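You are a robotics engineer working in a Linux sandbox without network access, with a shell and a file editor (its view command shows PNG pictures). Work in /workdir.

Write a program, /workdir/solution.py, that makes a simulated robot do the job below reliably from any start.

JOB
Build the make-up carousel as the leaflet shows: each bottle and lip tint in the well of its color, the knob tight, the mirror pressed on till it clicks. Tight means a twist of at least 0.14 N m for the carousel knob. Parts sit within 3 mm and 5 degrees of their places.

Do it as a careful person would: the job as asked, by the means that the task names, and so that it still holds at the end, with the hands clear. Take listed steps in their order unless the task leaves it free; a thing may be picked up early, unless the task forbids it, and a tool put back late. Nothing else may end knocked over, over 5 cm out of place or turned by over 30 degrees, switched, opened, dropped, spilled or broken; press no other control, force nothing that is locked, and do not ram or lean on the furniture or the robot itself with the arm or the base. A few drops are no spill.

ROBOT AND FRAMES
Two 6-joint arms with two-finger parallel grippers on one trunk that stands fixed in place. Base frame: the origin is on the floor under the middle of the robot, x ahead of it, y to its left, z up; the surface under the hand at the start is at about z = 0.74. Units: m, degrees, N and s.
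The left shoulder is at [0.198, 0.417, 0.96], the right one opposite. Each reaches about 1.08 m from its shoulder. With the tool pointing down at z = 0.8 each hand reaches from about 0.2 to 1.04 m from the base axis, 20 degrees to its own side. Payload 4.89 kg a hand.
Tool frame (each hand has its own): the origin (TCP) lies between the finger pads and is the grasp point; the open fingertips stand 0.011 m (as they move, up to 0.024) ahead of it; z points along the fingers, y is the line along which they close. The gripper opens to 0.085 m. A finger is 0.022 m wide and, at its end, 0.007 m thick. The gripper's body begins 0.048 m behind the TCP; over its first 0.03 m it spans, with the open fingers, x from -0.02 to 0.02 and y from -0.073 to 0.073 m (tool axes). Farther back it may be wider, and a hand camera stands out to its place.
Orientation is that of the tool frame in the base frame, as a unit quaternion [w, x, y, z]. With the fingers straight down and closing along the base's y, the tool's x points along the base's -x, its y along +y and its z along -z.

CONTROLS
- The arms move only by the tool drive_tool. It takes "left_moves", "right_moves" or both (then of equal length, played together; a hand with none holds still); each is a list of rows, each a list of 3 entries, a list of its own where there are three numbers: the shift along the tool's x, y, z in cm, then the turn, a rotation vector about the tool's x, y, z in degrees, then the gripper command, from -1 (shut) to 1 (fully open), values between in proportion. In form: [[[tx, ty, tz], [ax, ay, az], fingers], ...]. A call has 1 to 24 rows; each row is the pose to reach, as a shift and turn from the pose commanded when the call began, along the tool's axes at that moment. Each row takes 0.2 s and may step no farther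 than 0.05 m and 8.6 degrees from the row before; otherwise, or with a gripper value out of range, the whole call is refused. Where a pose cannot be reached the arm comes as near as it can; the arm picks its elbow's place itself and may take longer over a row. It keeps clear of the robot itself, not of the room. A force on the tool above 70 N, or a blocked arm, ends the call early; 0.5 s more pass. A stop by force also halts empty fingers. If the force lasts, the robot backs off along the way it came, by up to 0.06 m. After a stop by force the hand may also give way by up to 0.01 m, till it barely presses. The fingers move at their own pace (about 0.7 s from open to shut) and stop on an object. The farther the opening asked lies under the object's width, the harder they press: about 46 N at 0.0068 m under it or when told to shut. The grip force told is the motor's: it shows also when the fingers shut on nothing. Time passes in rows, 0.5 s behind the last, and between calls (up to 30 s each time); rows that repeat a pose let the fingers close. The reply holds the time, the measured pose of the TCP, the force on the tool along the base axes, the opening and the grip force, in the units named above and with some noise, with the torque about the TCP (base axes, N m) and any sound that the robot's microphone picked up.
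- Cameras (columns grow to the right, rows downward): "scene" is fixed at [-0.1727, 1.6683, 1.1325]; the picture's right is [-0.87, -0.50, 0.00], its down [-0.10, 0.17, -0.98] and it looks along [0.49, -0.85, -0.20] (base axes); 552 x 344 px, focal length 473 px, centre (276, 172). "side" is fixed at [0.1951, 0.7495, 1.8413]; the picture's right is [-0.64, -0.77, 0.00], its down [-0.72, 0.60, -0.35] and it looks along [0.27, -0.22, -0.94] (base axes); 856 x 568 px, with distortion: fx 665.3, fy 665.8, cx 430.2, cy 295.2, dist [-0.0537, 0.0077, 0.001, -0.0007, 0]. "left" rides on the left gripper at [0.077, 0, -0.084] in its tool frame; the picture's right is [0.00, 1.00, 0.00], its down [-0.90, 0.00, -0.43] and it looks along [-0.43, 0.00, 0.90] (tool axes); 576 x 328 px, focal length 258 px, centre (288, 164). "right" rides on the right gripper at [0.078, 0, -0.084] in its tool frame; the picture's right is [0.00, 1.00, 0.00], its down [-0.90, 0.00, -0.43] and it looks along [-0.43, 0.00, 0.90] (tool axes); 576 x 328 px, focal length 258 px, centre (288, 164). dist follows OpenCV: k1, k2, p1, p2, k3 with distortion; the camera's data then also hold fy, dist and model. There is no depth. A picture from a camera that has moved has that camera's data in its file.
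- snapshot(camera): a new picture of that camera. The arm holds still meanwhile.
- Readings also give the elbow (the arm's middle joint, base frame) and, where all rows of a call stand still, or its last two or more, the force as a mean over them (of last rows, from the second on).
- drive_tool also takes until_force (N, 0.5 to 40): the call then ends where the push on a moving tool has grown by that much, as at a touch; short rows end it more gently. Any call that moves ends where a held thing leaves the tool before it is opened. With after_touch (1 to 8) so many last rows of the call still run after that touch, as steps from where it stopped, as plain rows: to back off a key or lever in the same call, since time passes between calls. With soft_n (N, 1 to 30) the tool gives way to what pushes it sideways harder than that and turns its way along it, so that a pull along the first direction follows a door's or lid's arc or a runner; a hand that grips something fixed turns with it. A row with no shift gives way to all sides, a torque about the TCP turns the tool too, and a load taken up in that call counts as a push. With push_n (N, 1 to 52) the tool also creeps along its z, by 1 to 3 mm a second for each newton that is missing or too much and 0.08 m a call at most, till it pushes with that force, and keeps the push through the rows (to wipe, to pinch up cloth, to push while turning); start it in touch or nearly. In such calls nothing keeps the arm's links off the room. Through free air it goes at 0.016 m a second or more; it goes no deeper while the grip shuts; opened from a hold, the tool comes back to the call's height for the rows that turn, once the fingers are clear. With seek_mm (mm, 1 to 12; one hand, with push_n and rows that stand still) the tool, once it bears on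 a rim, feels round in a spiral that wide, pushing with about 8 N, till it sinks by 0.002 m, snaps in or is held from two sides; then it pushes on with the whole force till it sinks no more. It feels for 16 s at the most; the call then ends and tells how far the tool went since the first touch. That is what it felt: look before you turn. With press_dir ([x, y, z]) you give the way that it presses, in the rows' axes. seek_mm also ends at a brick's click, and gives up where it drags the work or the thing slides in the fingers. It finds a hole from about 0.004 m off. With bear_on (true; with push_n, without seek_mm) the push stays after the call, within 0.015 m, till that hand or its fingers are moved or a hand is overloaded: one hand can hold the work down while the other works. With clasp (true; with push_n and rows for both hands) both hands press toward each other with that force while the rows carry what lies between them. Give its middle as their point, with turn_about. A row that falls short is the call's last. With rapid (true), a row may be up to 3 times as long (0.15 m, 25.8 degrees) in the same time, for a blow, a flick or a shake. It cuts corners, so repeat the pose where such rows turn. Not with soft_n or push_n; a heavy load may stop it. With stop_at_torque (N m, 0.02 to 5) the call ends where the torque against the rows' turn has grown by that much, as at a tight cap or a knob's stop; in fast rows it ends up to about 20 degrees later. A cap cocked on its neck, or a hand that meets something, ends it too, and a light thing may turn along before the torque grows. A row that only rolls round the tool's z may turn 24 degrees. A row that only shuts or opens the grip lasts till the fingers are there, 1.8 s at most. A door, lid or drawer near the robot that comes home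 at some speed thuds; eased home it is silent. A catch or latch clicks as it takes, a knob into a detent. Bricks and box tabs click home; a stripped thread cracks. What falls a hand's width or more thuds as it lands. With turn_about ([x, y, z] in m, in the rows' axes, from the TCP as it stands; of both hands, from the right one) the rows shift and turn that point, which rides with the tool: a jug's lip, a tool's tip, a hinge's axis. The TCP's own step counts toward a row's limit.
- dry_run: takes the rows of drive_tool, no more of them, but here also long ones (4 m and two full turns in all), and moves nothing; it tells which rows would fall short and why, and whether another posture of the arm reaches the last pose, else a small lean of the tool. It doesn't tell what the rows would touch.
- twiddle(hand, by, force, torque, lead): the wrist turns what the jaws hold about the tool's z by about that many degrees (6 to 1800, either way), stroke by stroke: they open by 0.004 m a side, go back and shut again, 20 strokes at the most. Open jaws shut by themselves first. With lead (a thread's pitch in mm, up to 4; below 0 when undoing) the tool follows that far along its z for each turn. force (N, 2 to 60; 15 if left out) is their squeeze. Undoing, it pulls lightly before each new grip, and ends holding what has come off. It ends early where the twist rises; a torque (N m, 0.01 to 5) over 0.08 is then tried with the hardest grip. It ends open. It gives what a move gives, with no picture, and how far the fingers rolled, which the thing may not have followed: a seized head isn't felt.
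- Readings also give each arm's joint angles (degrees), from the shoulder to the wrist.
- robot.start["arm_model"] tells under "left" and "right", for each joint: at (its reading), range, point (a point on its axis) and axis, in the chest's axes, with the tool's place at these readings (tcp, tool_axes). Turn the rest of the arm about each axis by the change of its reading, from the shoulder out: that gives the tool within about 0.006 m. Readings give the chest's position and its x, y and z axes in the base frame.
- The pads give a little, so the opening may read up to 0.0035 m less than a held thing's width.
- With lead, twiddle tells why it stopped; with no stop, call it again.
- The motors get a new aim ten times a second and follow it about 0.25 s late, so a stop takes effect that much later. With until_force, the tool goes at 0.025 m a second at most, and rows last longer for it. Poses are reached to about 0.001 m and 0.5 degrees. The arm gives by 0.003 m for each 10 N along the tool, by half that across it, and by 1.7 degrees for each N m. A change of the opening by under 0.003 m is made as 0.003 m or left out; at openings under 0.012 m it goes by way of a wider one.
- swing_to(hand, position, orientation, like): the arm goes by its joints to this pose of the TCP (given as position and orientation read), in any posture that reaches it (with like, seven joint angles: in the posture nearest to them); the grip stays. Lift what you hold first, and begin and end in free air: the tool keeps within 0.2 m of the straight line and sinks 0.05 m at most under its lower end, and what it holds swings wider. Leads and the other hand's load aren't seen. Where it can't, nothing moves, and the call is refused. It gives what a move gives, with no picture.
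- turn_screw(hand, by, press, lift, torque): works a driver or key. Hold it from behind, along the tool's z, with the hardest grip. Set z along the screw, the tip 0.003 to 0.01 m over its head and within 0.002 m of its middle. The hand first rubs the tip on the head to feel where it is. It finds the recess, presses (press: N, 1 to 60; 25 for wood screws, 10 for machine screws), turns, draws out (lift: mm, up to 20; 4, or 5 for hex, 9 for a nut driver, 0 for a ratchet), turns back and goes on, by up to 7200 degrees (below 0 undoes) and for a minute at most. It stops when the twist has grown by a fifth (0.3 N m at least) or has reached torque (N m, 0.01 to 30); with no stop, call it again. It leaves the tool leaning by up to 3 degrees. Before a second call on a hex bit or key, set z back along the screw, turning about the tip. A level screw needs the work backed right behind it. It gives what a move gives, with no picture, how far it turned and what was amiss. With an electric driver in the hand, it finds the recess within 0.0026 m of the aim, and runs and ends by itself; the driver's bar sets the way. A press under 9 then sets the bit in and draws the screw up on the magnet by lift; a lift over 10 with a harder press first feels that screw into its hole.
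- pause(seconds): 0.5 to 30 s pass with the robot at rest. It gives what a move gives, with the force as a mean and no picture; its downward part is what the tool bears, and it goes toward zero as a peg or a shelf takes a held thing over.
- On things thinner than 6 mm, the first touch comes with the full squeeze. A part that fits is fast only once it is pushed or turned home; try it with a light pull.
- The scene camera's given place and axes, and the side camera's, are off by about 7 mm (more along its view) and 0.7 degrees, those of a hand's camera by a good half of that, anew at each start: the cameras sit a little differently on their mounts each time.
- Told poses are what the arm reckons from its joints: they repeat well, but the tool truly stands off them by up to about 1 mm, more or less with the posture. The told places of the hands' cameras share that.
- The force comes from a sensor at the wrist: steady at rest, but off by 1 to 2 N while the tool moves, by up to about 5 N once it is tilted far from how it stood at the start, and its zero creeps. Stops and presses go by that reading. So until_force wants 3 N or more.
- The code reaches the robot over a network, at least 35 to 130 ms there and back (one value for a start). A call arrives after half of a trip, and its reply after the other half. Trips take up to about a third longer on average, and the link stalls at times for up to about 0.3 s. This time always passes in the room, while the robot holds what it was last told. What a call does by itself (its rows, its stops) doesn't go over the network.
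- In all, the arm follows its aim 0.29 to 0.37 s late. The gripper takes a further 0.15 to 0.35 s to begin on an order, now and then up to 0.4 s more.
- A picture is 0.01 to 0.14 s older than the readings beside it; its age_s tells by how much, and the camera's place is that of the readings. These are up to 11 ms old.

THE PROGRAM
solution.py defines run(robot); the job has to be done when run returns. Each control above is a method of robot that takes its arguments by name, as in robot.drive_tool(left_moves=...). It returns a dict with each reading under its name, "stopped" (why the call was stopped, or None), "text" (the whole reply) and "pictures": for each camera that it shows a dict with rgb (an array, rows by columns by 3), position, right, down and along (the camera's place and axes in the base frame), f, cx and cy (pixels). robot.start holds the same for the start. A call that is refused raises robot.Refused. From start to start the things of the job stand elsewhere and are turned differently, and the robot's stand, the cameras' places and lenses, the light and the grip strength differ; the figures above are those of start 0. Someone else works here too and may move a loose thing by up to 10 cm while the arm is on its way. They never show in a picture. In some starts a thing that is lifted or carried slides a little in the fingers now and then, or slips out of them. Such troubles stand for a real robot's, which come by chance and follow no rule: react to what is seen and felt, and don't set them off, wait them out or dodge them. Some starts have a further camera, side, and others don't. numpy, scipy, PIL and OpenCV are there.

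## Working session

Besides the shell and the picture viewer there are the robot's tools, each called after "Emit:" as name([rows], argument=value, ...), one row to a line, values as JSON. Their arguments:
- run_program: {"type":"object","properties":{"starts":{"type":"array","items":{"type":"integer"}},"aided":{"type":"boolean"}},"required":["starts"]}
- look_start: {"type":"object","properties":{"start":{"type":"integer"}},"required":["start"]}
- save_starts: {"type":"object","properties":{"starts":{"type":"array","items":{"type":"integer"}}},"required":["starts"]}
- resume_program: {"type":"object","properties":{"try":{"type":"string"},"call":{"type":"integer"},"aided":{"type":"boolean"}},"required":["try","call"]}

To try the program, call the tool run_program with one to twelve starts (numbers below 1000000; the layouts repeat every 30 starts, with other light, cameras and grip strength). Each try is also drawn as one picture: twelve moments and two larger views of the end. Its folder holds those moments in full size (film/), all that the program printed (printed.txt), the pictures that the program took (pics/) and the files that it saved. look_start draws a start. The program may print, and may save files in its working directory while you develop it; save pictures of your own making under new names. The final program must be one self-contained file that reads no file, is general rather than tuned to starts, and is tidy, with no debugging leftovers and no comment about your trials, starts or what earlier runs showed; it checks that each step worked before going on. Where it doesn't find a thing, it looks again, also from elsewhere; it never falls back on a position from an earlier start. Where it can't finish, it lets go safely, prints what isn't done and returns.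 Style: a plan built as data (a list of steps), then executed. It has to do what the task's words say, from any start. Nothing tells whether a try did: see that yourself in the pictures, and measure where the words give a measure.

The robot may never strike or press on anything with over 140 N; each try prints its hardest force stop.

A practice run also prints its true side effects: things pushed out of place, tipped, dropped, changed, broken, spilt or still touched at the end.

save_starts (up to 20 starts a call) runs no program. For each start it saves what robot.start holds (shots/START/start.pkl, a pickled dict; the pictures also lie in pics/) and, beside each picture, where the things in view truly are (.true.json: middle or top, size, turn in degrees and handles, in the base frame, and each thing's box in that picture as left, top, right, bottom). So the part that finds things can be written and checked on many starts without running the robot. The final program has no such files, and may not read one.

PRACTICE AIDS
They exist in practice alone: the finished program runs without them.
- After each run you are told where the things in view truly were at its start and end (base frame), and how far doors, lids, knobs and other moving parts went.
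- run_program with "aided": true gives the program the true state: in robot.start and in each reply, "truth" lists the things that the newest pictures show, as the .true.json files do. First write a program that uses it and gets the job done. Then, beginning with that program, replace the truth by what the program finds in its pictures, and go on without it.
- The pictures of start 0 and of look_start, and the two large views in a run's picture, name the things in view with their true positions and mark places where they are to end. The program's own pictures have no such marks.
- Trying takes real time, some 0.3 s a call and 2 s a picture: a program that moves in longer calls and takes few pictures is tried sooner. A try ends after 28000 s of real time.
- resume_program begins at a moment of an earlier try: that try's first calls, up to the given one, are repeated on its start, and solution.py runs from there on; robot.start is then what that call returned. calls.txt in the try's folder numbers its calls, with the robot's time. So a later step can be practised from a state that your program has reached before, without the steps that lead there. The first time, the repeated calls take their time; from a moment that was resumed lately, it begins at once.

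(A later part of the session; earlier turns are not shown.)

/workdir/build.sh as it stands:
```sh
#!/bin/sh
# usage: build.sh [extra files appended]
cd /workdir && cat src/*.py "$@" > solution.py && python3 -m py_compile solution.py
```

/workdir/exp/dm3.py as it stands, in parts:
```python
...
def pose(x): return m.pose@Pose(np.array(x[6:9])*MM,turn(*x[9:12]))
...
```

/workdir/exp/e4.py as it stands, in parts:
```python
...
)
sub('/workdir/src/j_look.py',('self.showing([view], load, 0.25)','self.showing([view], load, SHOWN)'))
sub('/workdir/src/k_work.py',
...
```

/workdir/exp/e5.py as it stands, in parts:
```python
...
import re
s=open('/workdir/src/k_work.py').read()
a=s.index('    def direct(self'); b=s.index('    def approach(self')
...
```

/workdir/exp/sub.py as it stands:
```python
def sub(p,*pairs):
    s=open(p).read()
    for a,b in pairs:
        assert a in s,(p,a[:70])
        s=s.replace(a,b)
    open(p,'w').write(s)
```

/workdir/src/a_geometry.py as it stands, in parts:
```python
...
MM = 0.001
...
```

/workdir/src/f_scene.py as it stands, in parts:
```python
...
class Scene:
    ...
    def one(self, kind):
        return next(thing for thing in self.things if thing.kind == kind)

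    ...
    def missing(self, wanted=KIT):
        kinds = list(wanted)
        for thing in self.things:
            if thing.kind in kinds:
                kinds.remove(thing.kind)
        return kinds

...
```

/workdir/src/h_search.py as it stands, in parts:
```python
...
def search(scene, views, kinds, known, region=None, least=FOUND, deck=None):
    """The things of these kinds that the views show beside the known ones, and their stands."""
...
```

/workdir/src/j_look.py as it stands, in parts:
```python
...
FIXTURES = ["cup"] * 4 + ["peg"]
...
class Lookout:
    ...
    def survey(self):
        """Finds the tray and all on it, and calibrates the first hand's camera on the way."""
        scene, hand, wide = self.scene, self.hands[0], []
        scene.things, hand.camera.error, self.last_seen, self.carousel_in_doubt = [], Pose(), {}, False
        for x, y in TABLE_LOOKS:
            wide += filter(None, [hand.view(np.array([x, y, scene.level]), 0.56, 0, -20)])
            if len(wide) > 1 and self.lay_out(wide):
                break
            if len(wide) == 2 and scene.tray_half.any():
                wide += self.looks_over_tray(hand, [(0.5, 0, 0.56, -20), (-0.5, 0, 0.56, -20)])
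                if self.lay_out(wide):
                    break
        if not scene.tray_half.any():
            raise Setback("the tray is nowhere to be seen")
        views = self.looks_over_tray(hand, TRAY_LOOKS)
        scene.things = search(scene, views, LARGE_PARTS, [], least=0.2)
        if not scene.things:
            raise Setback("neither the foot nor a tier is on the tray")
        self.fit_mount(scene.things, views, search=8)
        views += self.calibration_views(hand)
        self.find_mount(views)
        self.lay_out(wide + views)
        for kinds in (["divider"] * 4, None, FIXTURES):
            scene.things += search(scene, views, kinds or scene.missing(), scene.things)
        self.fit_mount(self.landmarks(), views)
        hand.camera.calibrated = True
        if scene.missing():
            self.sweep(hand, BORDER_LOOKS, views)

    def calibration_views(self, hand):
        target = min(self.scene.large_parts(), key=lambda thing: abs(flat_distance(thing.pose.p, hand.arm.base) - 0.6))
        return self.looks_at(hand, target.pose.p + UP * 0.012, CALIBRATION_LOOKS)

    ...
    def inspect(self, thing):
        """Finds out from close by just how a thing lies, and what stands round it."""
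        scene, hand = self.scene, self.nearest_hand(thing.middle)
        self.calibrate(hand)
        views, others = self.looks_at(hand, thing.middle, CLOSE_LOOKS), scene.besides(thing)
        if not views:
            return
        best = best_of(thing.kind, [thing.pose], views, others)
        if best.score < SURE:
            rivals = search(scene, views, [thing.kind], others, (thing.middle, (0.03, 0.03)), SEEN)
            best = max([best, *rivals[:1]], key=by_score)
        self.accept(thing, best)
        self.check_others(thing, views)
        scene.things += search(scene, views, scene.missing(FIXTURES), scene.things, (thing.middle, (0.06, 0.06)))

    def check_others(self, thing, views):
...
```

View /workdir/pics/a.png

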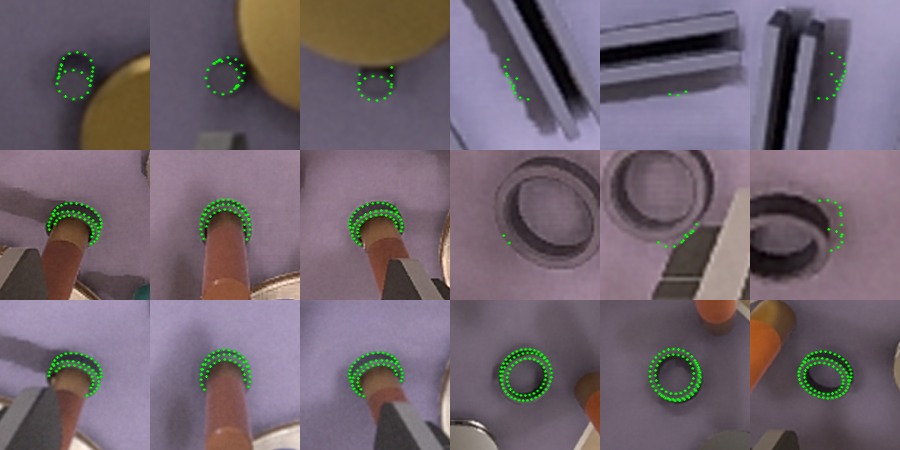

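```bash
cd /workdir/exp && python3 - <<'EOF'
from sub import sub
S='/workdir/src/'
sub(S+'j_look.py',("""        for kinds in (["divider"] * 4, None, FIXTURES):
            scene.things += search(scene, views, kinds or scene.missing(), scene.things)
""","""        scene.things += search(scene, views, ["divider"] * 4, scene.things)
        scene.things += search(scene, views, scene.missing(), scene.things)
        self.find_fixtures(views)
"""),
("""    def calibration_views(self""","""    def find_fixtures(self, views, region=None):
        \"\"\"Adds the small holders that are fixed to the tray, as a fingertip might land on one.\"\"\"
        scene = self.scene
        found = search(scene, views, scene.missing(FIXTURES), scene.things, region)
        scene.things += [thing for thing in found if abs(thing.pose.p[2] - scene.level) < 4 * MM]

    def calibration_views(self"""),
("""        scene.things += search(scene, views, scene.missing(FIXTURES), scene.things, (thing.middle, (0.06, 0.06)))
""","""        self.find_fixtures(views, (thing.middle, (0.06, 0.06)))
"""))
EOF
cd /workdir && echo '{"text":200,"skip":[2,3,4,5,6,7,8,9,14,15,16]}' > dev.json && ./build.sh exp/dev.py && cat src/d_fit.py | sed -n 1,335p
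```

```text
# ---------------------------------------------------------------------------
# Pictures, and fitting a part's edges to them
# ---------------------------------------------------------------------------

EDGE_CHANNELS = np.array([[0.30, 0.45, 0.15], [0.70, -0.70, 0.0], [-0.30, -0.30, 0.60]], np.float32)
FAINT_EDGE = 2.0
DIRECTIONS = 12


TRAY_COLOUR = np.array([0.10, 0.22, 4.7])

# Each paint against the tray, in logarithms: the corners of its patch of hues (red and blue
# over green), the spread about that patch, and its range of brightness.
PAINTS = {
    "tray": ([(0.0, -0.04), (0.0, 0.02)], 0.04, (-0.9, 0.4)),
    "wood": ([(0.02, -0.37), (0.11, -0.56)], 0.035, (-0.4, 0.7)),
    "shade": ([(0.0, -0.12), (0.0, 0.04)], 0.05, (-1.6, -0.4)),
    "marble": ([(-0.06, -0.20), (-0.05, -0.27)], 0.04, (0.15, 1.2)),
    "cream": ([(-0.03, -0.29), (0.01, -0.37)], 0.04, (-0.2, 0.9)),
    "steel": ([(-0.08, -0.20), (-0.04, -0.34)], 0.04, (-0.6, 1.2)),
    "iron": ([(-0.04, -0.10), (-0.05, -0.33)], 0.04, (-1.1, -0.3)),
    "black": ([(-0.03, -0.08), (-0.04, -0.30)], 0.07, (-2.5, -0.55)),
    "rose": ([(0.19, -0.21), (0.27, -0.25)], 0.05, (-0.7, 0.7)),
    "gold": ([(0.17, -0.3), (0.26, -0.6), (0.32, -1.2), (0.2, -1.1), (0.0, -0.7), (-0.04, -0.48), (0.14, -0.5)],
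             0.035, (-1.1, 1.0)),
    "red": ([(0.85, -0.2), (1.9, -0.2), (1.9, 0.05), (0.95, 0.0)], 0.09, (-1.6, -0.1)),
    "teal": ([(-0.50, -0.18), (-2.00, -0.24)], 0.12, (-1.4, 0.4)),
    "yellow": ([(0.14, -1.00), (0.13, -2.30)], 0.09, (-0.8, 0.5)),
    "blue": ([(-0.17, 0.30), (-0.55, 0.80)], 0.11, (-1.5, 0.3)),
    "pink": ([(0.45, 0.00), (0.78, 0.10)], 0.08, (-0.6, 0.7)),
    "orange": ([(0.55, -0.75), (0.70, -1.40)], 0.11, (-0.8, 0.5)),
    "purple": ([(0.38, 0.35), (0.70, 0.85)], 0.11, (-1.4, 0.4)),
    "brown": ([(0.33, -0.27), (0.47, -0.38), (0.52, -0.6), (0.36, -0.55)], 0.04, (-1.7, -0.2)),
}


def as_map(shares):
    """Values from 0 to 1, packed into bytes."""
    return cv2.convertScaleAbs(shares, alpha=255)


def sample(image, pixels):
    """An image's values at fractional pixel positions; those of a packed map come unpacked."""
    grid = np.asarray(pixels, np.float32)
    shape = grid.shape[:-1] + image.shape[2:]
    if not grid.size:
        return np.zeros(shape)
    values = cv2.remap(image, grid.reshape(-1, *grid.shape[-2:]), None, cv2.INTER_LINEAR, borderMode=cv2.BORDER_REPLICATE)
    return values.reshape(shape) * np.float32(1 / 255 if image.dtype == np.uint8 else 1)


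def tally(image, pixels, moves):
    """The sum of a map over the pixels for each move of them all, beside their number."""
    sums = sample(image, pixels.astype(np.float32) + moves[:, None].astype(np.float32)).sum(1)
    return np.array([sums, np.full(len(moves), len(pixels))])


@functools.cache
def hue_chart(name):
    """How much each hue, in hundredths from -2.5 on, looks like the paint."""
    corners, spread, _ = PAINTS[name]
    outside = np.ones((500, 500), np.uint8)
    cv2.fillPoly(outside, [np.round((np.array(corners) + 2.5) * 100).astype(np.int32)], 0)
    return as_map(np.exp(-0.5 * (cv2.distanceTransform(outside, cv2.DIST_L2, 5) / (100 * spread)) ** 2))


class Camera:
    """A hand's camera: its lens, and as they are learnt, its place on the tool and the tray's colour in it."""

    def __init__(self, picture, tool):
        axes = np.array([picture["right"], picture["down"], picture["along"]]).T
        self.given = tool.inverse @ Pose(picture["position"], Rotation.from_matrix(axes).as_matrix())
        self.error = Pose()
        self.focal = picture["f"]
        self.centre = np.array([picture["cx"], picture["cy"]]) - 0.5
        self.size = np.array(np.shape(picture["rgb"])[1::-1])
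        self.tray_colour = TRAY_COLOUR
        self.calibrated = False
        self.balanced(np.asarray(picture["rgb"], np.float32))

    def balanced(self, rgb):
        """A picture's hues and brightness against the tray, whose colour is learnt anew if enough of it shows."""
        logs = np.log(rgb + 6)
        colour = np.dstack([logs[..., [0, 2]] - logs[..., 1:2], np.log(rgb.mean(2) + 6)])
        red, blue, light = np.moveaxis(colour - TRAY_COLOUR, 2, 0)
        on_tray = (np.abs(red + blue) < 0.14) & (np.abs(red - blue) < 0.35) & (light > -0.8)
        if on_tray.mean() > 0.05:
            self.tray_colour = np.median(colour[on_tray], 0)
        return colour - self.tray_colour


class Sight:
    """What a hand's camera has before it, with the tool in some pose."""

    def __init__(self, device, tool, opening, load=None, grip=None):
        self.device, self.tool, self.load = device, tool, load
        self.focal, self.centre, self.size = device.focal, device.centre, device.size
        self.hand = [(tool, gripper_pieces(opening))] + ([(tool @ grip, load.shape.pieces)] if load else [])

    @property
    def camera(self):
        return self.tool @ self.device.given @ self.device.error

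    def project(self, points):
        local = self.camera.inverse @ points
        return self.centre + self.focal * local[..., :2] / np.maximum(local[..., 2:], 1e-4)

    def rays(self, pixels):
        plane = (np.asarray(pixels, float) - self.centre) / self.focal
        return np.concatenate([plane, np.ones_like(plane[..., :1])], -1) @ self.camera.R.T

    def contains(self, pixels, border=4):
        return ((pixels > border) & (pixels < self.size - 1 - border)).all(-1)


class View(Sight):
    """A sight with its picture."""

    def __init__(self, rgb, *sight):
        super().__init__(*sight)
        rgb = cv2.GaussianBlur(np.asarray(rgb, np.float32), (0, 0), 0.7)
        self.channels = rgb @ EDGE_CHANNELS.T
        self.colour = self.device.balanced(rgb).astype(np.float16)
        self.paints = {}

    def paint(self, name):
        """A map of how much each pixel looks like the paint."""
        if name not in self.paints:
            colour = self.colour.astype(np.float32)
            beyond = colour[..., 2] - np.clip(colour[..., 2], *PAINTS[name][2])
            likeness = sample(hue_chart(name), (colour[..., :2] + 2.5) * 100) * np.exp(-0.5 * (beyond / 0.15) ** 2)
            self.paints[name] = as_map(likeness * (1 - self.paint("wood") / 255) if name == "gold" else likeness)
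        return self.paints[name]

    def edge_maps(self):
        """Thinned and blurred edges, one map for each direction, stacked below one another."""
        gx, gy = (cv2.Sobel(self.channels, -1, *order, ksize=3, scale=0.125) for order in ((1, 0), (0, 1)))
        xx, xy, yy = (gx * gx).sum(2), (gx * gy).sum(2), (gy * gy).sum(2)
        angle = 0.5 * np.arctan2(2 * xy, xx - yy)
        strength = np.sqrt(np.hypot(2 * xy, xx - yy))
        here = np.stack(np.meshgrid(*(np.arange(n, dtype=np.float32) for n in self.size)), -1)
        across = np.dstack([np.cos(angle), np.sin(angle)])
        beside = [cv2.remap(strength, here + side * across, None, cv2.INTER_LINEAR) for side in (-1, 1)]
        crest = (strength >= np.maximum(*beside)) * np.clip((strength - 0.4 * FAINT_EDGE) / (1.6 * FAINT_EDGE), 0, 1)
        off = (np.abs(wrap(np.degrees(angle) - 180 * k / DIRECTIONS, 180)) for k in range(DIRECTIONS))
        return np.vstack([as_map(2.6 * cv2.GaussianBlur(crest * np.clip((30 - each) / 15, 0, 1), (0, 0), 0.9))
                          for each in off])

    def edge_support(self, edges, moves):
        """A tally of how well edges of the right direction pass through an outline's points."""
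        direction = np.round(np.arctan2(edges.normals[:, 1], edges.normals[:, 0]) * DIRECTIONS / np.pi) % DIRECTIONS
        return tally(self.edge_maps, edges.pixels + direction[:, None] * [0, self.size[1]], moves)

    def pixels_around(self, thing, count):
        """A grid of about count by count pixels over the thing."""
        corners = self.project(thing.pose @ thing.shape.cloud[::5])
        low, high = np.maximum(corners.min(0) - 3, 1), np.minimum(corners.max(0) + 3, self.size - 2)
        step = max(1.0, np.sqrt(np.maximum(high - low, 0).prod()) / count)
        return np.stack(np.meshgrid(*(np.arange(a, b, step) for a, b in zip(low, high))), -1).reshape(-1, 2)

    def uncovered(self, things=()):
        """A mask of the pixels that neither the hand, its load nor these things cover."""
        mask = np.full(self.size[::-1], 255, np.uint8)
        for pose, pieces in self.hand + [thing.placed for thing in things]:
            for piece in Solids((pose, pieces)).pieces:
                local = (self.camera.inverse @ pose) @ piece.corners(MM)
                if local[:, 2].min() > 0.005:
                    corners = self.centre + self.focal * local[:, :2] / local[:, 2:]
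                    cv2.fillConvexPoly(mask, cv2.convexHull(corners.round().astype(np.int32)), 0)
        return mask


def piece_edges(piece, eye, spacing):
    """Points and directions along a piece's marked edges, in its own frame, seen from eye."""
    def line(start, end):
        count = max(2, int(np.linalg.norm(end - start) / spacing))
        shares = (np.arange(count)[:, None] + 0.5) / count
        return start + (end - start) * shares, np.tile(unit(end - start), (count, 1))

    if not piece.round:
        for index in [i for i, name in enumerate("xyz") if name in piece.edges]:
            for signs in itertools.product((-1, 1), repeat=2):
                yield line(*(piece.half * np.insert(signs, index, end) for end in (-1, 1)))
        return
    radius, height = piece.half[0], piece.half[2]
    angles = np.linspace(0, 2 * np.pi, max(12, int(2 * np.pi * radius / spacing)), endpoint=False)
    ring = np.stack([np.cos(angles), np.sin(angles), 0 * angles], 1)
    for name, level in (("t", height), ("b", -height)):
        if name in piece.edges:
            yield ring * radius + UP * level, ring[:, [1, 0, 2]] * [-1, 1, 0]
    away = np.hypot(eye[0], eye[1])
    if "s" in piece.edges and away > 1.2 * radius:
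        for side in (-1, 1):
            rim = toward(bearing_of(eye) + side * np.degrees(np.arccos(radius / away))) * radius
            yield line(rim - UP * height, rim + UP * height)


@dataclass
class Outline:
    """The edge points of a part that a view should show."""
    points: np.ndarray
    pixels: np.ndarray
    normals: np.ndarray
    share: float


def in_the_way(view, thing, others):
    """The gripper and those of the other placed parts that may hide some of the thing."""
    eye, middle = view.camera.p, thing.middle
    line = middle - eye
    near = view.hand[:1 if view.load and view.load.kind == thing.kind else 2]
    for pose, pieces in others:
        along = np.clip((pose.p - eye) @ line / (line @ line), 0.0, 1.0)
        if np.linalg.norm(eye + along * line - pose.p) < thing.shape.extent + extent_of(pieces):
            near.append((pose, pieces))
    return Solids(*near)


def outline(view, thing, others=(), step=3.0):
    eye, pose = view.camera.p, thing.pose
    distance = np.linalg.norm(thing.middle - eye)
    if not view.contains(view.project(thing.middle), -view.focal * thing.shape.extent / distance):
        return Outline(np.zeros((0, 3)), np.zeros((0, 2)), np.zeros((0, 2)), 0.0)
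    points, directions = [np.zeros((0, 3))], [np.zeros((0, 3))]
    for piece in thing.shape.pieces:
        frame = pose @ piece.pose
        for where, along in piece_edges(piece, frame.inverse @ eye, step * distance / view.focal):
            points.append(frame @ where)
            directions.append(along @ frame.R.T)
    points, directions = np.vstack(points), np.vstack(directions)
    facing = Solids(thing.placed).cast(eye, points - eye, -0.12 * MM)[0] > 0.999
    points, directions = points[facing], directions[facing]
    pixels = view.project(points)
    along = view.project(points + directions * MM) - pixels
    free = in_the_way(view, thing, others).cast(eye, points - eye, 0.6 * MM)[0] > 0.985
    keep = view.contains(pixels) & free
    return Outline(points[keep], pixels[keep], unit(along[keep])[:, ::-1] * [1, -1],
                   keep.sum() / max(1, len(keep)))


def edge_strength(view, pixels, normals):
    """How sharply the picture changes across the normals, less what it changes along them."""
    def change(way):
        step = sample(view.channels, pixels + way) - sample(view.channels, pixels - way)
        return np.linalg.norm(step, axis=-1) / 1.4

    return np.maximum(change(0.7 * normals) - 0.5 * change(0.7 * normals[..., ::-1] * [1, -1]), 0)


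def nearest_edges(view, pixels, normals, reach):
    """For each outline point the offset to the picture's edge, and a weight for it."""
    offsets = np.arange(-reach - 0.5, reach + 0.75, 0.5)
    normals = normals[:, None]
    strength = edge_strength(view, pixels[:, None] + offsets[:, None] * normals, normals)
    before, here, after = strength[:, :-2], strength[:, 1:-1], strength[:, 2:]
    merit = np.where((here >= before) & (here > after) & (here > FAINT_EDGE),
                     np.sqrt(here) * np.exp(-(offsets[1:-1] / reach) ** 2), 0.0)
    best = np.arange(len(merit)), merit.argmax(1)
    bend = np.minimum(before[best] - 2 * here[best] + after[best], -1e-6)
    offset = offsets[1:-1][best[1]] + 0.25 * np.clip((before[best] - after[best]) / bend, -2, 2)
    return offset, np.where(merit[best] > 0, np.minimum(here[best] / 8.0, 1.0), 0.0)


def best_shift(view, edges, reach):
    """The shift in pixels that lays the whole outline best on the picture's edges."""
    ticks = np.arange(-reach, reach + 0.5)
    shifts = np.stack(np.meshgrid(ticks, ticks), -1).reshape(-1, 2)
    merit = view.edge_support(edges, shifts)[0]
    return shifts[(merit * (1 - 0.1 * (shifts ** 2).sum(1) / reach ** 2)).argmax()]


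def edge_equations(view, pose, edges, reach, shift):
    """Offsets to the picture's edges, their weights, and how they change with part and camera."""
    offset, weight = nearest_edges(view, edges.pixels + shift, edges.normals, reach)
    weight = weight / (1 + (offset / (0.35 * reach)) ** 2) ** 2
    camera = view.camera
    local = camera.inverse @ edges.points
    depth = local[:, 2:]
    slope = view.focal / depth * np.hstack(
        [edges.normals, -(edges.normals * local[:, :2]).sum(1, keepdims=True) / depth])
    world, degree = slope @ camera.R.T, np.pi / 180
    by_part = np.hstack([world, np.cross(edges.points - pose.p, world) * degree])
    by_camera = -np.hstack([slope, np.cross(local, slope) * degree])
    return offset + edges.normals @ shift, weight, by_part, by_camera


class Tie:
    """How far a part may lie off a pose: in mm along and in degrees about a frame's axes."""

    def __init__(self, pose, shifts, turns, frame=None):
        frame = frame or Pose(pose.p)
        lever = np.cross(np.eye(3), frame.p - pose.p).T * np.pi / 180
        change = np.block([[frame.R.T, frame.R.T @ lever], [np.zeros((3, 3)), frame.R.T]])
        change /= np.append(np.multiply(shifts, MM), turns)[:, None]
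        self.pose, self.stiffness = Pose(pose.p, pose.R), change.T @ change

    def pull(self, pose):
        return self.stiffness @ np.append(self.pose.p - pose.p, turn_of(self.pose.R @ pose.R.T))


def fit(things, ties, views, others=(), search=0, reaches=(3, 2, 1.5, 1.5), mount_tie=None):
    """Moves the things, and with a tie for it the camera's mount, till their edges fit the views.

    With search, two rounds first look that many pixels around for each outline as a whole.
    """
    device, size = views[0].device, 6 * len(things) + 6
    for wide, reach in [(search, 2.5), (search // 2, 2.5)][:2 * bool(search)] + [(0, r) for r in reaches]:
        normal, right = np.zeros((size, size)), np.zeros(size)
        for index, (thing, tie) in enumerate(zip(things, ties)):
            own = np.arange(6) + 6 * index
            both = np.append(own, np.arange(size - 6, size))
            normal[np.ix_(own, own)] += tie.stiffness
            right[own] += tie.pull(thing.pose)
            around = [other.placed for other in [*things, *others] if other is not thing]
            for view in views:
                edges = outline(view, thing, around)
                if len(edges.points) < 10 or (wide and edges.share < 0.5):
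                    continue
                shift = best_shift(view, edges, wide) if wide else np.zeros(2)
                offset, weight, *slopes = edge_equations(view, thing.pose, edges, reach, shift)
                slopes = np.hstack(slopes)
                normal[np.ix_(both, both)] += slopes.T @ (slopes * weight[:, None])
                right[both] += slopes.T @ (weight * offset)
        if mount_tie:
            normal[-6:, -6:] += mount_tie.stiffness
            right[-6:] += mount_tie.pull(device.error)
            steps = np.linalg.solve(normal, right).reshape(-1, 6)
            device.error = device.error @ Pose(steps[-1, :3], turn(*steps[-1, 3:]))
        else:
            steps = np.linalg.solve(normal[:-6, :-6], right[:-6]).reshape(-1, 6)
        for thing, step in zip(things, steps):
            thing.pose = Pose(thing.pose.p + step[:3], turn(*step[3:]) @ thing.pose.R)
```

Emit:
run_program(starts=[120,123,128,76,55,64,51,105], aided=true)

```text
start 120: the program ran to its end; ended at 990 s after 597 calls; force stops 0; side effects: none; picture: runs/045_start120/film.png
truly, at the start (base frame, m): carousel foot middle [0.484, 0.51, 0.829], turned -90.0 degrees; turntable bearing middle [0.34, 0.683, 0.752], turned 145.0 degrees; large carousel tier middle [0.495, 0.815, 0.765], turned 176.0 degrees; carousel divider middle [0.455, 0.165, 0.773], turned -90.0 degrees; carousel divider middle [0.491, 0.165, 0.773], turned -90.0 degrees; carousel divider middle [0.527, 0.165, 0.773], turned -90.0 degrees; carousel divider middle [0.563, 0.165, 0.773], turned -90.0 degrees; red nail lacquer middle [0.367, 0.375, 0.779], turned -21.0 degrees; teal nail lacquer middle [0.314, 0.765, 0.779], turned -95.0 degrees; yellow nail lacquer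 middle [0.446, 0.351, 0.779], turned 84.0 degrees; blue nail lacquer middle [0.335, 0.834, 0.779], turned 4.0 degrees; carousel spacer middle [0.336, 0.26, 0.771], turned -168.0 degrees; small carousel tier middle [0.534, 0.33, 0.767], turned -90.0 degrees; pink lip tint middle [0.306, 0.167, 0.781], turned -139.0 degrees; orange lip tint middle [0.369, 0.583, 0.781], turned 164.0 degrees; purple lip tint middle [0.274, 0.58, 0.773], turned -145.0 degrees
truly, at the end (base frame, m): carousel foot middle [0.486, 0.51, 0.829], turned -90.0 degrees; turntable bearing middle [0.486, 0.51, 0.772], turned 114.0 degrees; large carousel tier middle [0.486, 0.51, 0.794], turned 180.0 degrees; carousel divider middle [0.456, 0.165, 0.773], turned -90.0 degrees; carousel divider middle [0.492, 0.165, 0.773], turned -90.0 degrees; carousel divider middle [0.528, 0.165, 0.773], turned -90.0 degrees; carousel divider middle [0.564, 0.165, 0.773], turned -90.0 degrees; red nail lacquer middle [0.368, 0.375, 0.779], turned -21.0 degrees; teal nail lacquer middle [0.315, 0.765, 0.779], turned -95.0 degrees; yellow nail lacquer middle [0.447, 0.351, 0.779], turned 84.0 degrees; blue nail lacquer middle [0.336, 0.834, 0.779], turned 4.0 degrees; carousel spacer middle [0.486, 0.51, 0.834], turned 98.0 degrees; small carousel tier middle [0.486, 0.51, 0.876], turned -179.0 degrees; pink lip tint middle [0.307, 0.167, 0.781], turned -139.0 degrees; orange lip tint middle [0.37, 0.583, 0.781], turned 164.0 degrees; purple lip tint middle [0.274, 0.58, 0.773], turned -145.0 degrees
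8 CPs []

start 123: the program ran to its end; ended at 861 s after 529 calls; force stops 0; side effects: none; picture: runs/045_start123/film.png
truly, at the start (base frame, m): carousel foot middle [0.484, 0.46, 0.829], turned -90.0 degrees; turntable bearing middle [0.304, 0.601, 0.752], turned -18.0 degrees; large carousel tier middle [0.499, 0.695, 0.765], turned -90.0 degrees; carousel divider middle [0.455, 0.115, 0.773], turned -90.0 degrees; carousel divider middle [0.491, 0.115, 0.773], turned -90.0 degrees; carousel divider middle [0.527, 0.115, 0.773], turned -90.0 degrees; carousel divider middle [0.563, 0.115, 0.773], turned -90.0 degrees; red nail lacquer middle [0.326, 0.348, 0.779], turned -33.0 degrees; teal nail lacquer middle [0.297, 0.677, 0.779], turned 103.0 degrees; yellow nail lacquer middle [0.368, 0.221, 0.779], turned -43.0 degrees; blue nail lacquer middle [0.338, 0.78, 0.779], turned -176.0 degrees; carousel spacer middle [0.422, 0.21, 0.771], turned -176.0 degrees; small carousel tier middle [0.534, 0.28, 0.767], turned -90.0 degrees; pink lip tint middle [0.349, 0.411, 0.781], turned -149.0 degrees; orange lip tint middle [0.289, 0.418, 0.781], turned -59.0 degrees; purple lip tint middle [0.373, 0.589, 0.781], turned 74.0 degrees
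truly, at the end (base frame, m): carousel foot middle [0.485, 0.459, 0.829], turned -91.0 degrees; turntable bearing middle [0.485, 0.459, 0.772], turned -39.0 degrees; large carousel tier middle [0.485, 0.459, 0.794], turned -91.0 degrees; carousel divider middle [0.455, 0.115, 0.773], turned -90.0 degrees; carousel divider middle [0.491, 0.115, 0.773], turned -90.0 degrees; carousel divider middle [0.527, 0.115, 0.773], turned -90.0 degrees; carousel divider middle [0.563, 0.115, 0.773], turned -90.0 degrees; red nail lacquer middle [0.326, 0.348, 0.779], turned -33.0 degrees; teal nail lacquer middle [0.297, 0.677, 0.779], turned 103.0 degrees; yellow nail lacquer middle [0.368, 0.221, 0.779], turned -43.0 degrees; blue nail lacquer middle [0.338, 0.78, 0.779], turned -176.0 degrees; carousel spacer middle [0.485, 0.459, 0.834], turned -28.0 degrees; small carousel tier middle [0.485, 0.459, 0.876], turned -91.0 degrees; pink lip tint middle [0.349, 0.411, 0.781], turned -149.0 degrees; orange lip tint middle [0.289, 0.418, 0.781], turned -59.0 degrees; purple lip tint middle [0.373, 0.589, 0.781], turned 74.0 degrees
8 CPs ['Trying again: something is in the way of the mirror.']

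start 128: the program ran to its end; ended at 791 s after 521 calls; force stops 0; side effects: none; picture: runs/045_start128/film.png
truly, at the start (base frame, m): carousel foot middle [0.434, 0.51, 0.829], turned -90.0 degrees; turntable bearing middle [0.302, 0.636, 0.752], turned 8.0 degrees; large carousel tier middle [0.449, 0.745, 0.765], turned -90.0 degrees; carousel divider middle [0.405, 0.165, 0.773], turned -90.0 degrees; carousel divider middle [0.441, 0.165, 0.773], turned -90.0 degrees; carousel divider middle [0.477, 0.165, 0.773], turned -90.0 degrees; carousel divider middle [0.513, 0.165, 0.773], turned -90.0 degrees; red nail lacquer middle [0.288, 0.491, 0.779], turned 134.0 degrees; teal nail lacquer middle [0.261, 0.8, 0.779], turned -142.0 degrees; yellow nail lacquer middle [0.246, 0.224, 0.779], turned 90.0 degrees; blue nail lacquer middle [0.28, 0.871, 0.779], turned 157.0 degrees; carousel spacer middle [0.196, 0.402, 0.752], turned 85.0 degrees; small carousel tier middle [0.495, 0.342, 0.767], turned -105.0 degrees; pink lip tint middle [0.357, 0.253, 0.781], turned 83.0 degrees; orange lip tint middle [0.248, 0.576, 0.781], turned -178.0 degrees; purple lip tint middle [0.358, 0.342, 0.781], turned 102.0 degrees
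truly, at the end (base frame, m): carousel foot middle [0.435, 0.511, 0.829], turned -91.0 degrees; turntable bearing middle [0.435, 0.511, 0.772], turned -8.0 degrees; large carousel tier middle [0.435, 0.511, 0.794], turned -90.0 degrees; carousel divider middle [0.405, 0.165, 0.773], turned -90.0 degrees; carousel divider middle [0.441, 0.165, 0.773], turned -90.0 degrees; carousel divider middle [0.477, 0.165, 0.773], turned -90.0 degrees; carousel divider middle [0.513, 0.165, 0.773], turned -90.0 degrees; red nail lacquer middle [0.289, 0.491, 0.779], turned 134.0 degrees; teal nail lacquer middle [0.262, 0.8, 0.779], turned -142.0 degrees; yellow nail lacquer middle [0.246, 0.224, 0.779], turned 90.0 degrees; blue nail lacquer middle [0.281, 0.871, 0.779], turned 157.0 degrees; carousel spacer middle [0.435, 0.511, 0.834], turned -24.0 degrees; small carousel tier middle [0.435, 0.511, 0.876], turned -92.0 degrees; pink lip tint middle [0.357, 0.253, 0.781], turned 83.0 degrees; orange lip tint middle [0.249, 0.576, 0.781], turned -178.0 degrees; purple lip tint middle [0.358, 0.342, 0.781], turned 102.0 degrees
8 CPs []

start 76: the program ran to its end; ended at 886 s after 607 calls; force stops 0; side effects: none; picture: runs/045_start76/film.png
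truly, at the start (base frame, m): carousel foot middle [0.434, 0.56, 0.829], turned -90.0 degrees; turntable bearing middle [0.215, 0.611, 0.749], turned 83.0 degrees; large carousel tier middle [0.449, 0.795, 0.765], turned -90.0 degrees; carousel divider middle [0.405, 0.215, 0.773], turned -90.0 degrees; carousel divider middle [0.441, 0.215, 0.773], turned -90.0 degrees; carousel divider middle [0.477, 0.215, 0.773], turned -90.0 degrees; carousel divider middle [0.513, 0.215, 0.773], turned -90.0 degrees; red nail lacquer middle [0.386, 0.29, 0.779], turned 123.0 degrees; teal nail lacquer middle [0.29, 0.736, 0.779], turned -52.0 degrees; yellow nail lacquer middle [0.339, 0.416, 0.779], turned -170.0 degrees; blue nail lacquer middle [0.302, 0.861, 0.779], turned 28.0 degrees; carousel spacer middle [0.275, 0.434, 0.771], turned 18.0 degrees; small carousel tier middle [0.475, 0.397, 0.767], turned 21.0 degrees; pink lip tint middle [0.251, 0.386, 0.781], turned 1.0 degrees; orange lip tint middle [0.284, 0.63, 0.781], turned -90.0 degrees; purple lip tint middle [0.295, 0.575, 0.781], turned -38.0 degrees
truly, at the end (base frame, m): carousel foot middle [0.434, 0.56, 0.829], turned -90.0 degrees; turntable bearing middle [0.434, 0.56, 0.772], turned 112.0 degrees; large carousel tier middle [0.435, 0.561, 0.794], turned -90.0 degrees; carousel divider middle [0.405, 0.215, 0.773], turned -90.0 degrees; carousel divider middle [0.441, 0.215, 0.773], turned -90.0 degrees; carousel divider middle [0.477, 0.215, 0.773], turned -90.0 degrees; carousel divider middle [0.513, 0.215, 0.773], turned -90.0 degrees; red nail lacquer middle [0.386, 0.29, 0.779], turned 123.0 degrees; teal nail lacquer middle [0.29, 0.736, 0.779], turned -52.0 degrees; yellow nail lacquer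 middle [0.339, 0.416, 0.779], turned -171.0 degrees; blue nail lacquer middle [0.302, 0.861, 0.779], turned 28.0 degrees; carousel spacer middle [0.435, 0.561, 0.834], turned -84.0 degrees; small carousel tier middle [0.435, 0.561, 0.876], turned -90.0 degrees; pink lip tint middle [0.251, 0.386, 0.781], turned 0.0 degrees; orange lip tint middle [0.284, 0.63, 0.781], turned -90.0 degrees; purple lip tint middle [0.295, 0.575, 0.781], turned -38.0 degrees
8 CPs ['Trying again: the knob has slipped out of the fingers.']

start 55: the program ran to its end; ended at 838 s after 526 calls; force stops 0; side effects: none; picture: runs/045_start55/film.png
truly, at the start (base frame, m): carousel foot middle [0.434, 0.46, 0.829], turned -90.0 degrees; turntable bearing middle [0.245, 0.551, 0.752], turned 137.0 degrees; large carousel tier middle [0.449, 0.695, 0.765], turned -90.0 degrees; carousel divider middle [0.405, 0.115, 0.773], turned -90.0 degrees; carousel divider middle [0.441, 0.115, 0.773], turned -90.0 degrees; carousel divider middle [0.477, 0.115, 0.773], turned -90.0 degrees; carousel divider middle [0.513, 0.115, 0.773], turned -90.0 degrees; red nail lacquer middle [0.409, 0.302, 0.779], turned 143.0 degrees; teal nail lacquer middle [0.26, 0.691, 0.779], turned 67.0 degrees; yellow nail lacquer middle [0.3, 0.427, 0.779], turned 155.0 degrees; blue nail lacquer middle [0.329, 0.775, 0.779], turned 4.0 degrees; carousel spacer middle [0.413, 0.213, 0.771], turned 75.0 degrees; small carousel tier middle [0.498, 0.248, 0.767], turned 90.0 degrees; pink lip tint middle [0.245, 0.306, 0.781], turned 42.0 degrees; orange lip tint middle [0.327, 0.321, 0.781], turned 161.0 degrees; purple lip tint middle [0.257, 0.412, 0.781], turned -104.0 degrees
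truly, at the end (base frame, m): carousel foot middle [0.435, 0.46, 0.829], turned -90.0 degrees; turntable bearing middle [0.435, 0.46, 0.772], turned 142.0 degrees; large carousel tier middle [0.434, 0.46, 0.794], turned -90.0 degrees; carousel divider middle [0.405, 0.115, 0.773], turned -90.0 degrees; carousel divider middle [0.441, 0.115, 0.773], turned -90.0 degrees; carousel divider middle [0.477, 0.115, 0.773], turned -90.0 degrees; carousel divider middle [0.513, 0.115, 0.773], turned -90.0 degrees; red nail lacquer middle [0.409, 0.302, 0.779], turned 143.0 degrees; teal nail lacquer middle [0.26, 0.691, 0.779], turned 67.0 degrees; yellow nail lacquer middle [0.3, 0.427, 0.779], turned 155.0 degrees; blue nail lacquer middle [0.33, 0.775, 0.779], turned 4.0 degrees; carousel spacer middle [0.434, 0.46, 0.834], turned 143.0 degrees; small carousel tier middle [0.435, 0.46, 0.876], turned -91.0 degrees; pink lip tint middle [0.245, 0.306, 0.781], turned 42.0 degrees; orange lip tint middle [0.327, 0.321, 0.781], turned 161.0 degrees; purple lip tint middle [0.257, 0.412, 0.781], turned -104.0 degrees
8 CPs []

start 64: the program ran to its end; ended at 817 s after 529 calls; force stops 0; side effects: none; picture: runs/045_start64/film.png
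truly, at the start (base frame, m): carousel foot middle [0.745, 0.026, 0.829], turned 85.0 degrees; turntable bearing middle [0.767, 0.216, 0.752], turned -135.0 degrees; large carousel tier middle [0.95, 0.174, 0.765], turned -135.0 degrees; carousel divider middle [0.509, -0.205, 0.773], turned -135.0 degrees; carousel divider middle [0.535, -0.231, 0.773], turned -135.0 degrees; carousel divider middle [0.56, -0.256, 0.773], turned -135.0 degrees; carousel divider middle [0.585, -0.281, 0.773], turned -135.0 degrees; red nail lacquer middle [0.525, -0.021, 0.779], turned -62.0 degrees; teal nail lacquer middle [0.853, 0.262, 0.779], turned 90.0 degrees; yellow nail lacquer middle [0.566, 0.091, 0.779], turned -4.0 degrees; blue nail lacquer middle [0.858, 0.322, 0.779], turned 134.0 degrees; carousel spacer middle [0.407, -0.074, 0.771], turned 168.0 degrees; small carousel tier middle [0.647, -0.166, 0.767], turned -34.0 degrees; pink lip tint middle [0.576, -0.001, 0.781], turned 10.0 degrees; orange lip tint middle [0.626, 0.105, 0.781], turned 60.0 degrees; purple lip tint middle [0.603, 0.145, 0.773], turned 33.0 degrees
truly, at the end (base frame, m): carousel foot middle [0.747, 0.027, 0.829], turned 80.0 degrees; turntable bearing middle [0.747, 0.027, 0.772], turned -155.0 degrees; large carousel tier middle [0.747, 0.027, 0.794], turned -139.0 degrees; carousel divider middle [0.509, -0.205, 0.773], turned -135.0 degrees; carousel divider middle [0.535, -0.231, 0.773], turned -135.0 degrees; carousel divider middle [0.56, -0.256, 0.773], turned -135.0 degrees; carousel divider middle [0.586, -0.281, 0.773], turned -135.0 degrees; red nail lacquer middle [0.525, -0.021, 0.779], turned -62.0 degrees; teal nail lacquer middle [0.853, 0.262, 0.779], turned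 90.0 degrees; yellow nail lacquer middle [0.567, 0.091, 0.779], turned -4.0 degrees; blue nail lacquer middle [0.859, 0.322, 0.779], turned 134.0 degrees; carousel spacer middle [0.747, 0.027, 0.834], turned -169.0 degrees; small carousel tier middle [0.747, 0.027, 0.876], turned -139.0 degrees; pink lip tint middle [0.576, -0.001, 0.781], turned 10.0 degrees; orange lip tint middle [0.626, 0.105, 0.781], turned 60.0 degrees; purple lip tint middle [0.603, 0.145, 0.773], turned 33.0 degrees
8 CPs []

start 51: the program ran to its end; ended at 802 s after 506 calls; force stops 0; side effects: none; picture: runs/045_start51/film.png
truly, at the start (base frame, m): carousel foot middle [0.809, -0.088, 0.829], turned -135.0 degrees; turntable bearing middle [0.802, 0.11, 0.752], turned -135.0 degrees; large carousel tier middle [1.027, 0.127, 0.765], turned -39.0 degrees; carousel divider middle [0.544, -0.311, 0.773], turned -135.0 degrees; carousel divider middle [0.57, -0.337, 0.773], turned -135.0 degrees; carousel divider middle [0.595, -0.362, 0.773], turned -135.0 degrees; carousel divider middle [0.621, -0.387, 0.773], turned -135.0 degrees; red nail lacquer middle [0.581, -0.059, 0.779], turned -60.0 degrees; teal nail lacquer middle [0.908, 0.27, 0.779], turned 174.0 degrees; yellow nail lacquer middle [0.647, -0.141, 0.779], turned -131.0 degrees; blue nail lacquer middle [0.911, 0.192, 0.779], turned -135.0 degrees; carousel spacer middle [0.629, 0.014, 0.771], turned -35.0 degrees; small carousel tier middle [0.711, -0.276, 0.767], turned 36.0 degrees; pink lip tint middle [0.701, -0.153, 0.781], turned 94.0 degrees; orange lip tint middle [0.749, 0.132, 0.781], turned -169.0 degrees; purple lip tint middle [0.732, 0.062, 0.781], turned 71.0 degrees
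truly, at the end (base frame, m): carousel foot middle [0.809, -0.088, 0.829], turned -135.0 degrees; turntable bearing middle [0.809, -0.088, 0.772], turned -165.0 degrees; large carousel tier middle [0.81, -0.088, 0.794], turned -44.0 degrees; carousel divider middle [0.545, -0.311, 0.773], turned -135.0 degrees; carousel divider middle [0.57, -0.337, 0.773], turned -135.0 degrees; carousel divider middle [0.596, -0.362, 0.773], turned -135.0 degrees; carousel divider middle [0.621, -0.388, 0.773], turned -135.0 degrees; red nail lacquer middle [0.581, -0.059, 0.779], turned -60.0 degrees; teal nail lacquer middle [0.908, 0.27, 0.779], turned 174.0 degrees; yellow nail lacquer middle [0.647, -0.141, 0.779], turned -130.0 degrees; blue nail lacquer middle [0.912, 0.192, 0.779], turned -135.0 degrees; carousel spacer middle [0.809, -0.087, 0.834], turned -41.0 degrees; small carousel tier middle [0.81, -0.087, 0.876], turned -44.0 degrees; pink lip tint middle [0.701, -0.153, 0.781], turned 94.0 degrees; orange lip tint middle [0.749, 0.132, 0.781], turned -169.0 degrees; purple lip tint middle [0.732, 0.062, 0.781], turned 71.0 degrees
8 CPs []

start 105: the program ran to its end; ended at 969 s after 614 calls; force stops 0; side effects: none; picture: runs/045_start105/film.png
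truly, at the start (base frame, m): carousel foot middle [0.844, -0.052, 0.829], turned -135.0 degrees; turntable bearing middle [0.811, 0.155, 0.752], turned 31.0 degrees; large carousel tier middle [1.021, 0.103, 0.765], turned -135.0 degrees; carousel divider middle [0.58, -0.276, 0.773], turned -135.0 degrees; carousel divider middle [0.605, -0.301, 0.773], turned -135.0 degrees; carousel divider middle [0.631, -0.327, 0.773], turned -135.0 degrees; carousel divider middle [0.656, -0.352, 0.773], turned -135.0 degrees; red nail lacquer middle [0.646, -0.045, 0.779], turned -135.0 degrees; teal nail lacquer middle [0.911, 0.175, 0.779], turned -56.0 degrees; yellow nail lacquer middle [0.569, -0.101, 0.779], turned -175.0 degrees; blue nail lacquer middle [0.96, 0.281, 0.779], turned 104.0 degrees; carousel spacer middle [0.626, -0.19, 0.771], turned 171.0 degrees; small carousel tier middle [0.767, -0.204, 0.767], turned -142.0 degrees; pink lip tint middle [0.626, -0.108, 0.781], turned 88.0 degrees; orange lip tint middle [0.743, 0.008, 0.781], turned 158.0 degrees; purple lip tint middle [0.665, -0.007, 0.781], turned -64.0 degrees
truly, at the end (base frame, m): carousel foot middle [0.844, -0.054, 0.829], turned -136.0 degrees; turntable bearing middle [0.844, -0.053, 0.772], turned -53.0 degrees; large carousel tier middle [0.844, -0.054, 0.794], turned -136.0 degrees; carousel divider middle [0.58, -0.276, 0.773], turned -135.0 degrees; carousel divider middle [0.605, -0.301, 0.773], turned -135.0 degrees; carousel divider middle [0.631, -0.327, 0.773], turned -135.0 degrees; carousel divider middle [0.656, -0.352, 0.773], turned -135.0 degrees; red nail lacquer middle [0.646, -0.045, 0.779], turned -135.0 degrees; teal nail lacquer middle [0.911, 0.175, 0.779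], turned -56.0 degrees; yellow nail lacquer middle [0.569, -0.101, 0.779], turned -175.0 degrees; blue nail lacquer middle [0.96, 0.281, 0.779], turned 104.0 degrees; carousel spacer middle [0.844, -0.053, 0.834], turned 98.0 degrees; small carousel tier middle [0.844, -0.054, 0.876], turned -136.0 degrees; pink lip tint middle [0.626, -0.108, 0.781], turned 88.0 degrees; orange lip tint middle [0.743, 0.008, 0.781], turned 158.0 degrees; purple lip tint middle [0.665, -0.007, 0.781], turned -64.0 degrees
8 CPs ['Trying again: the bearing has slipped out of the fingers.', 'Trying again: the spacer is no longer where it was.']
```

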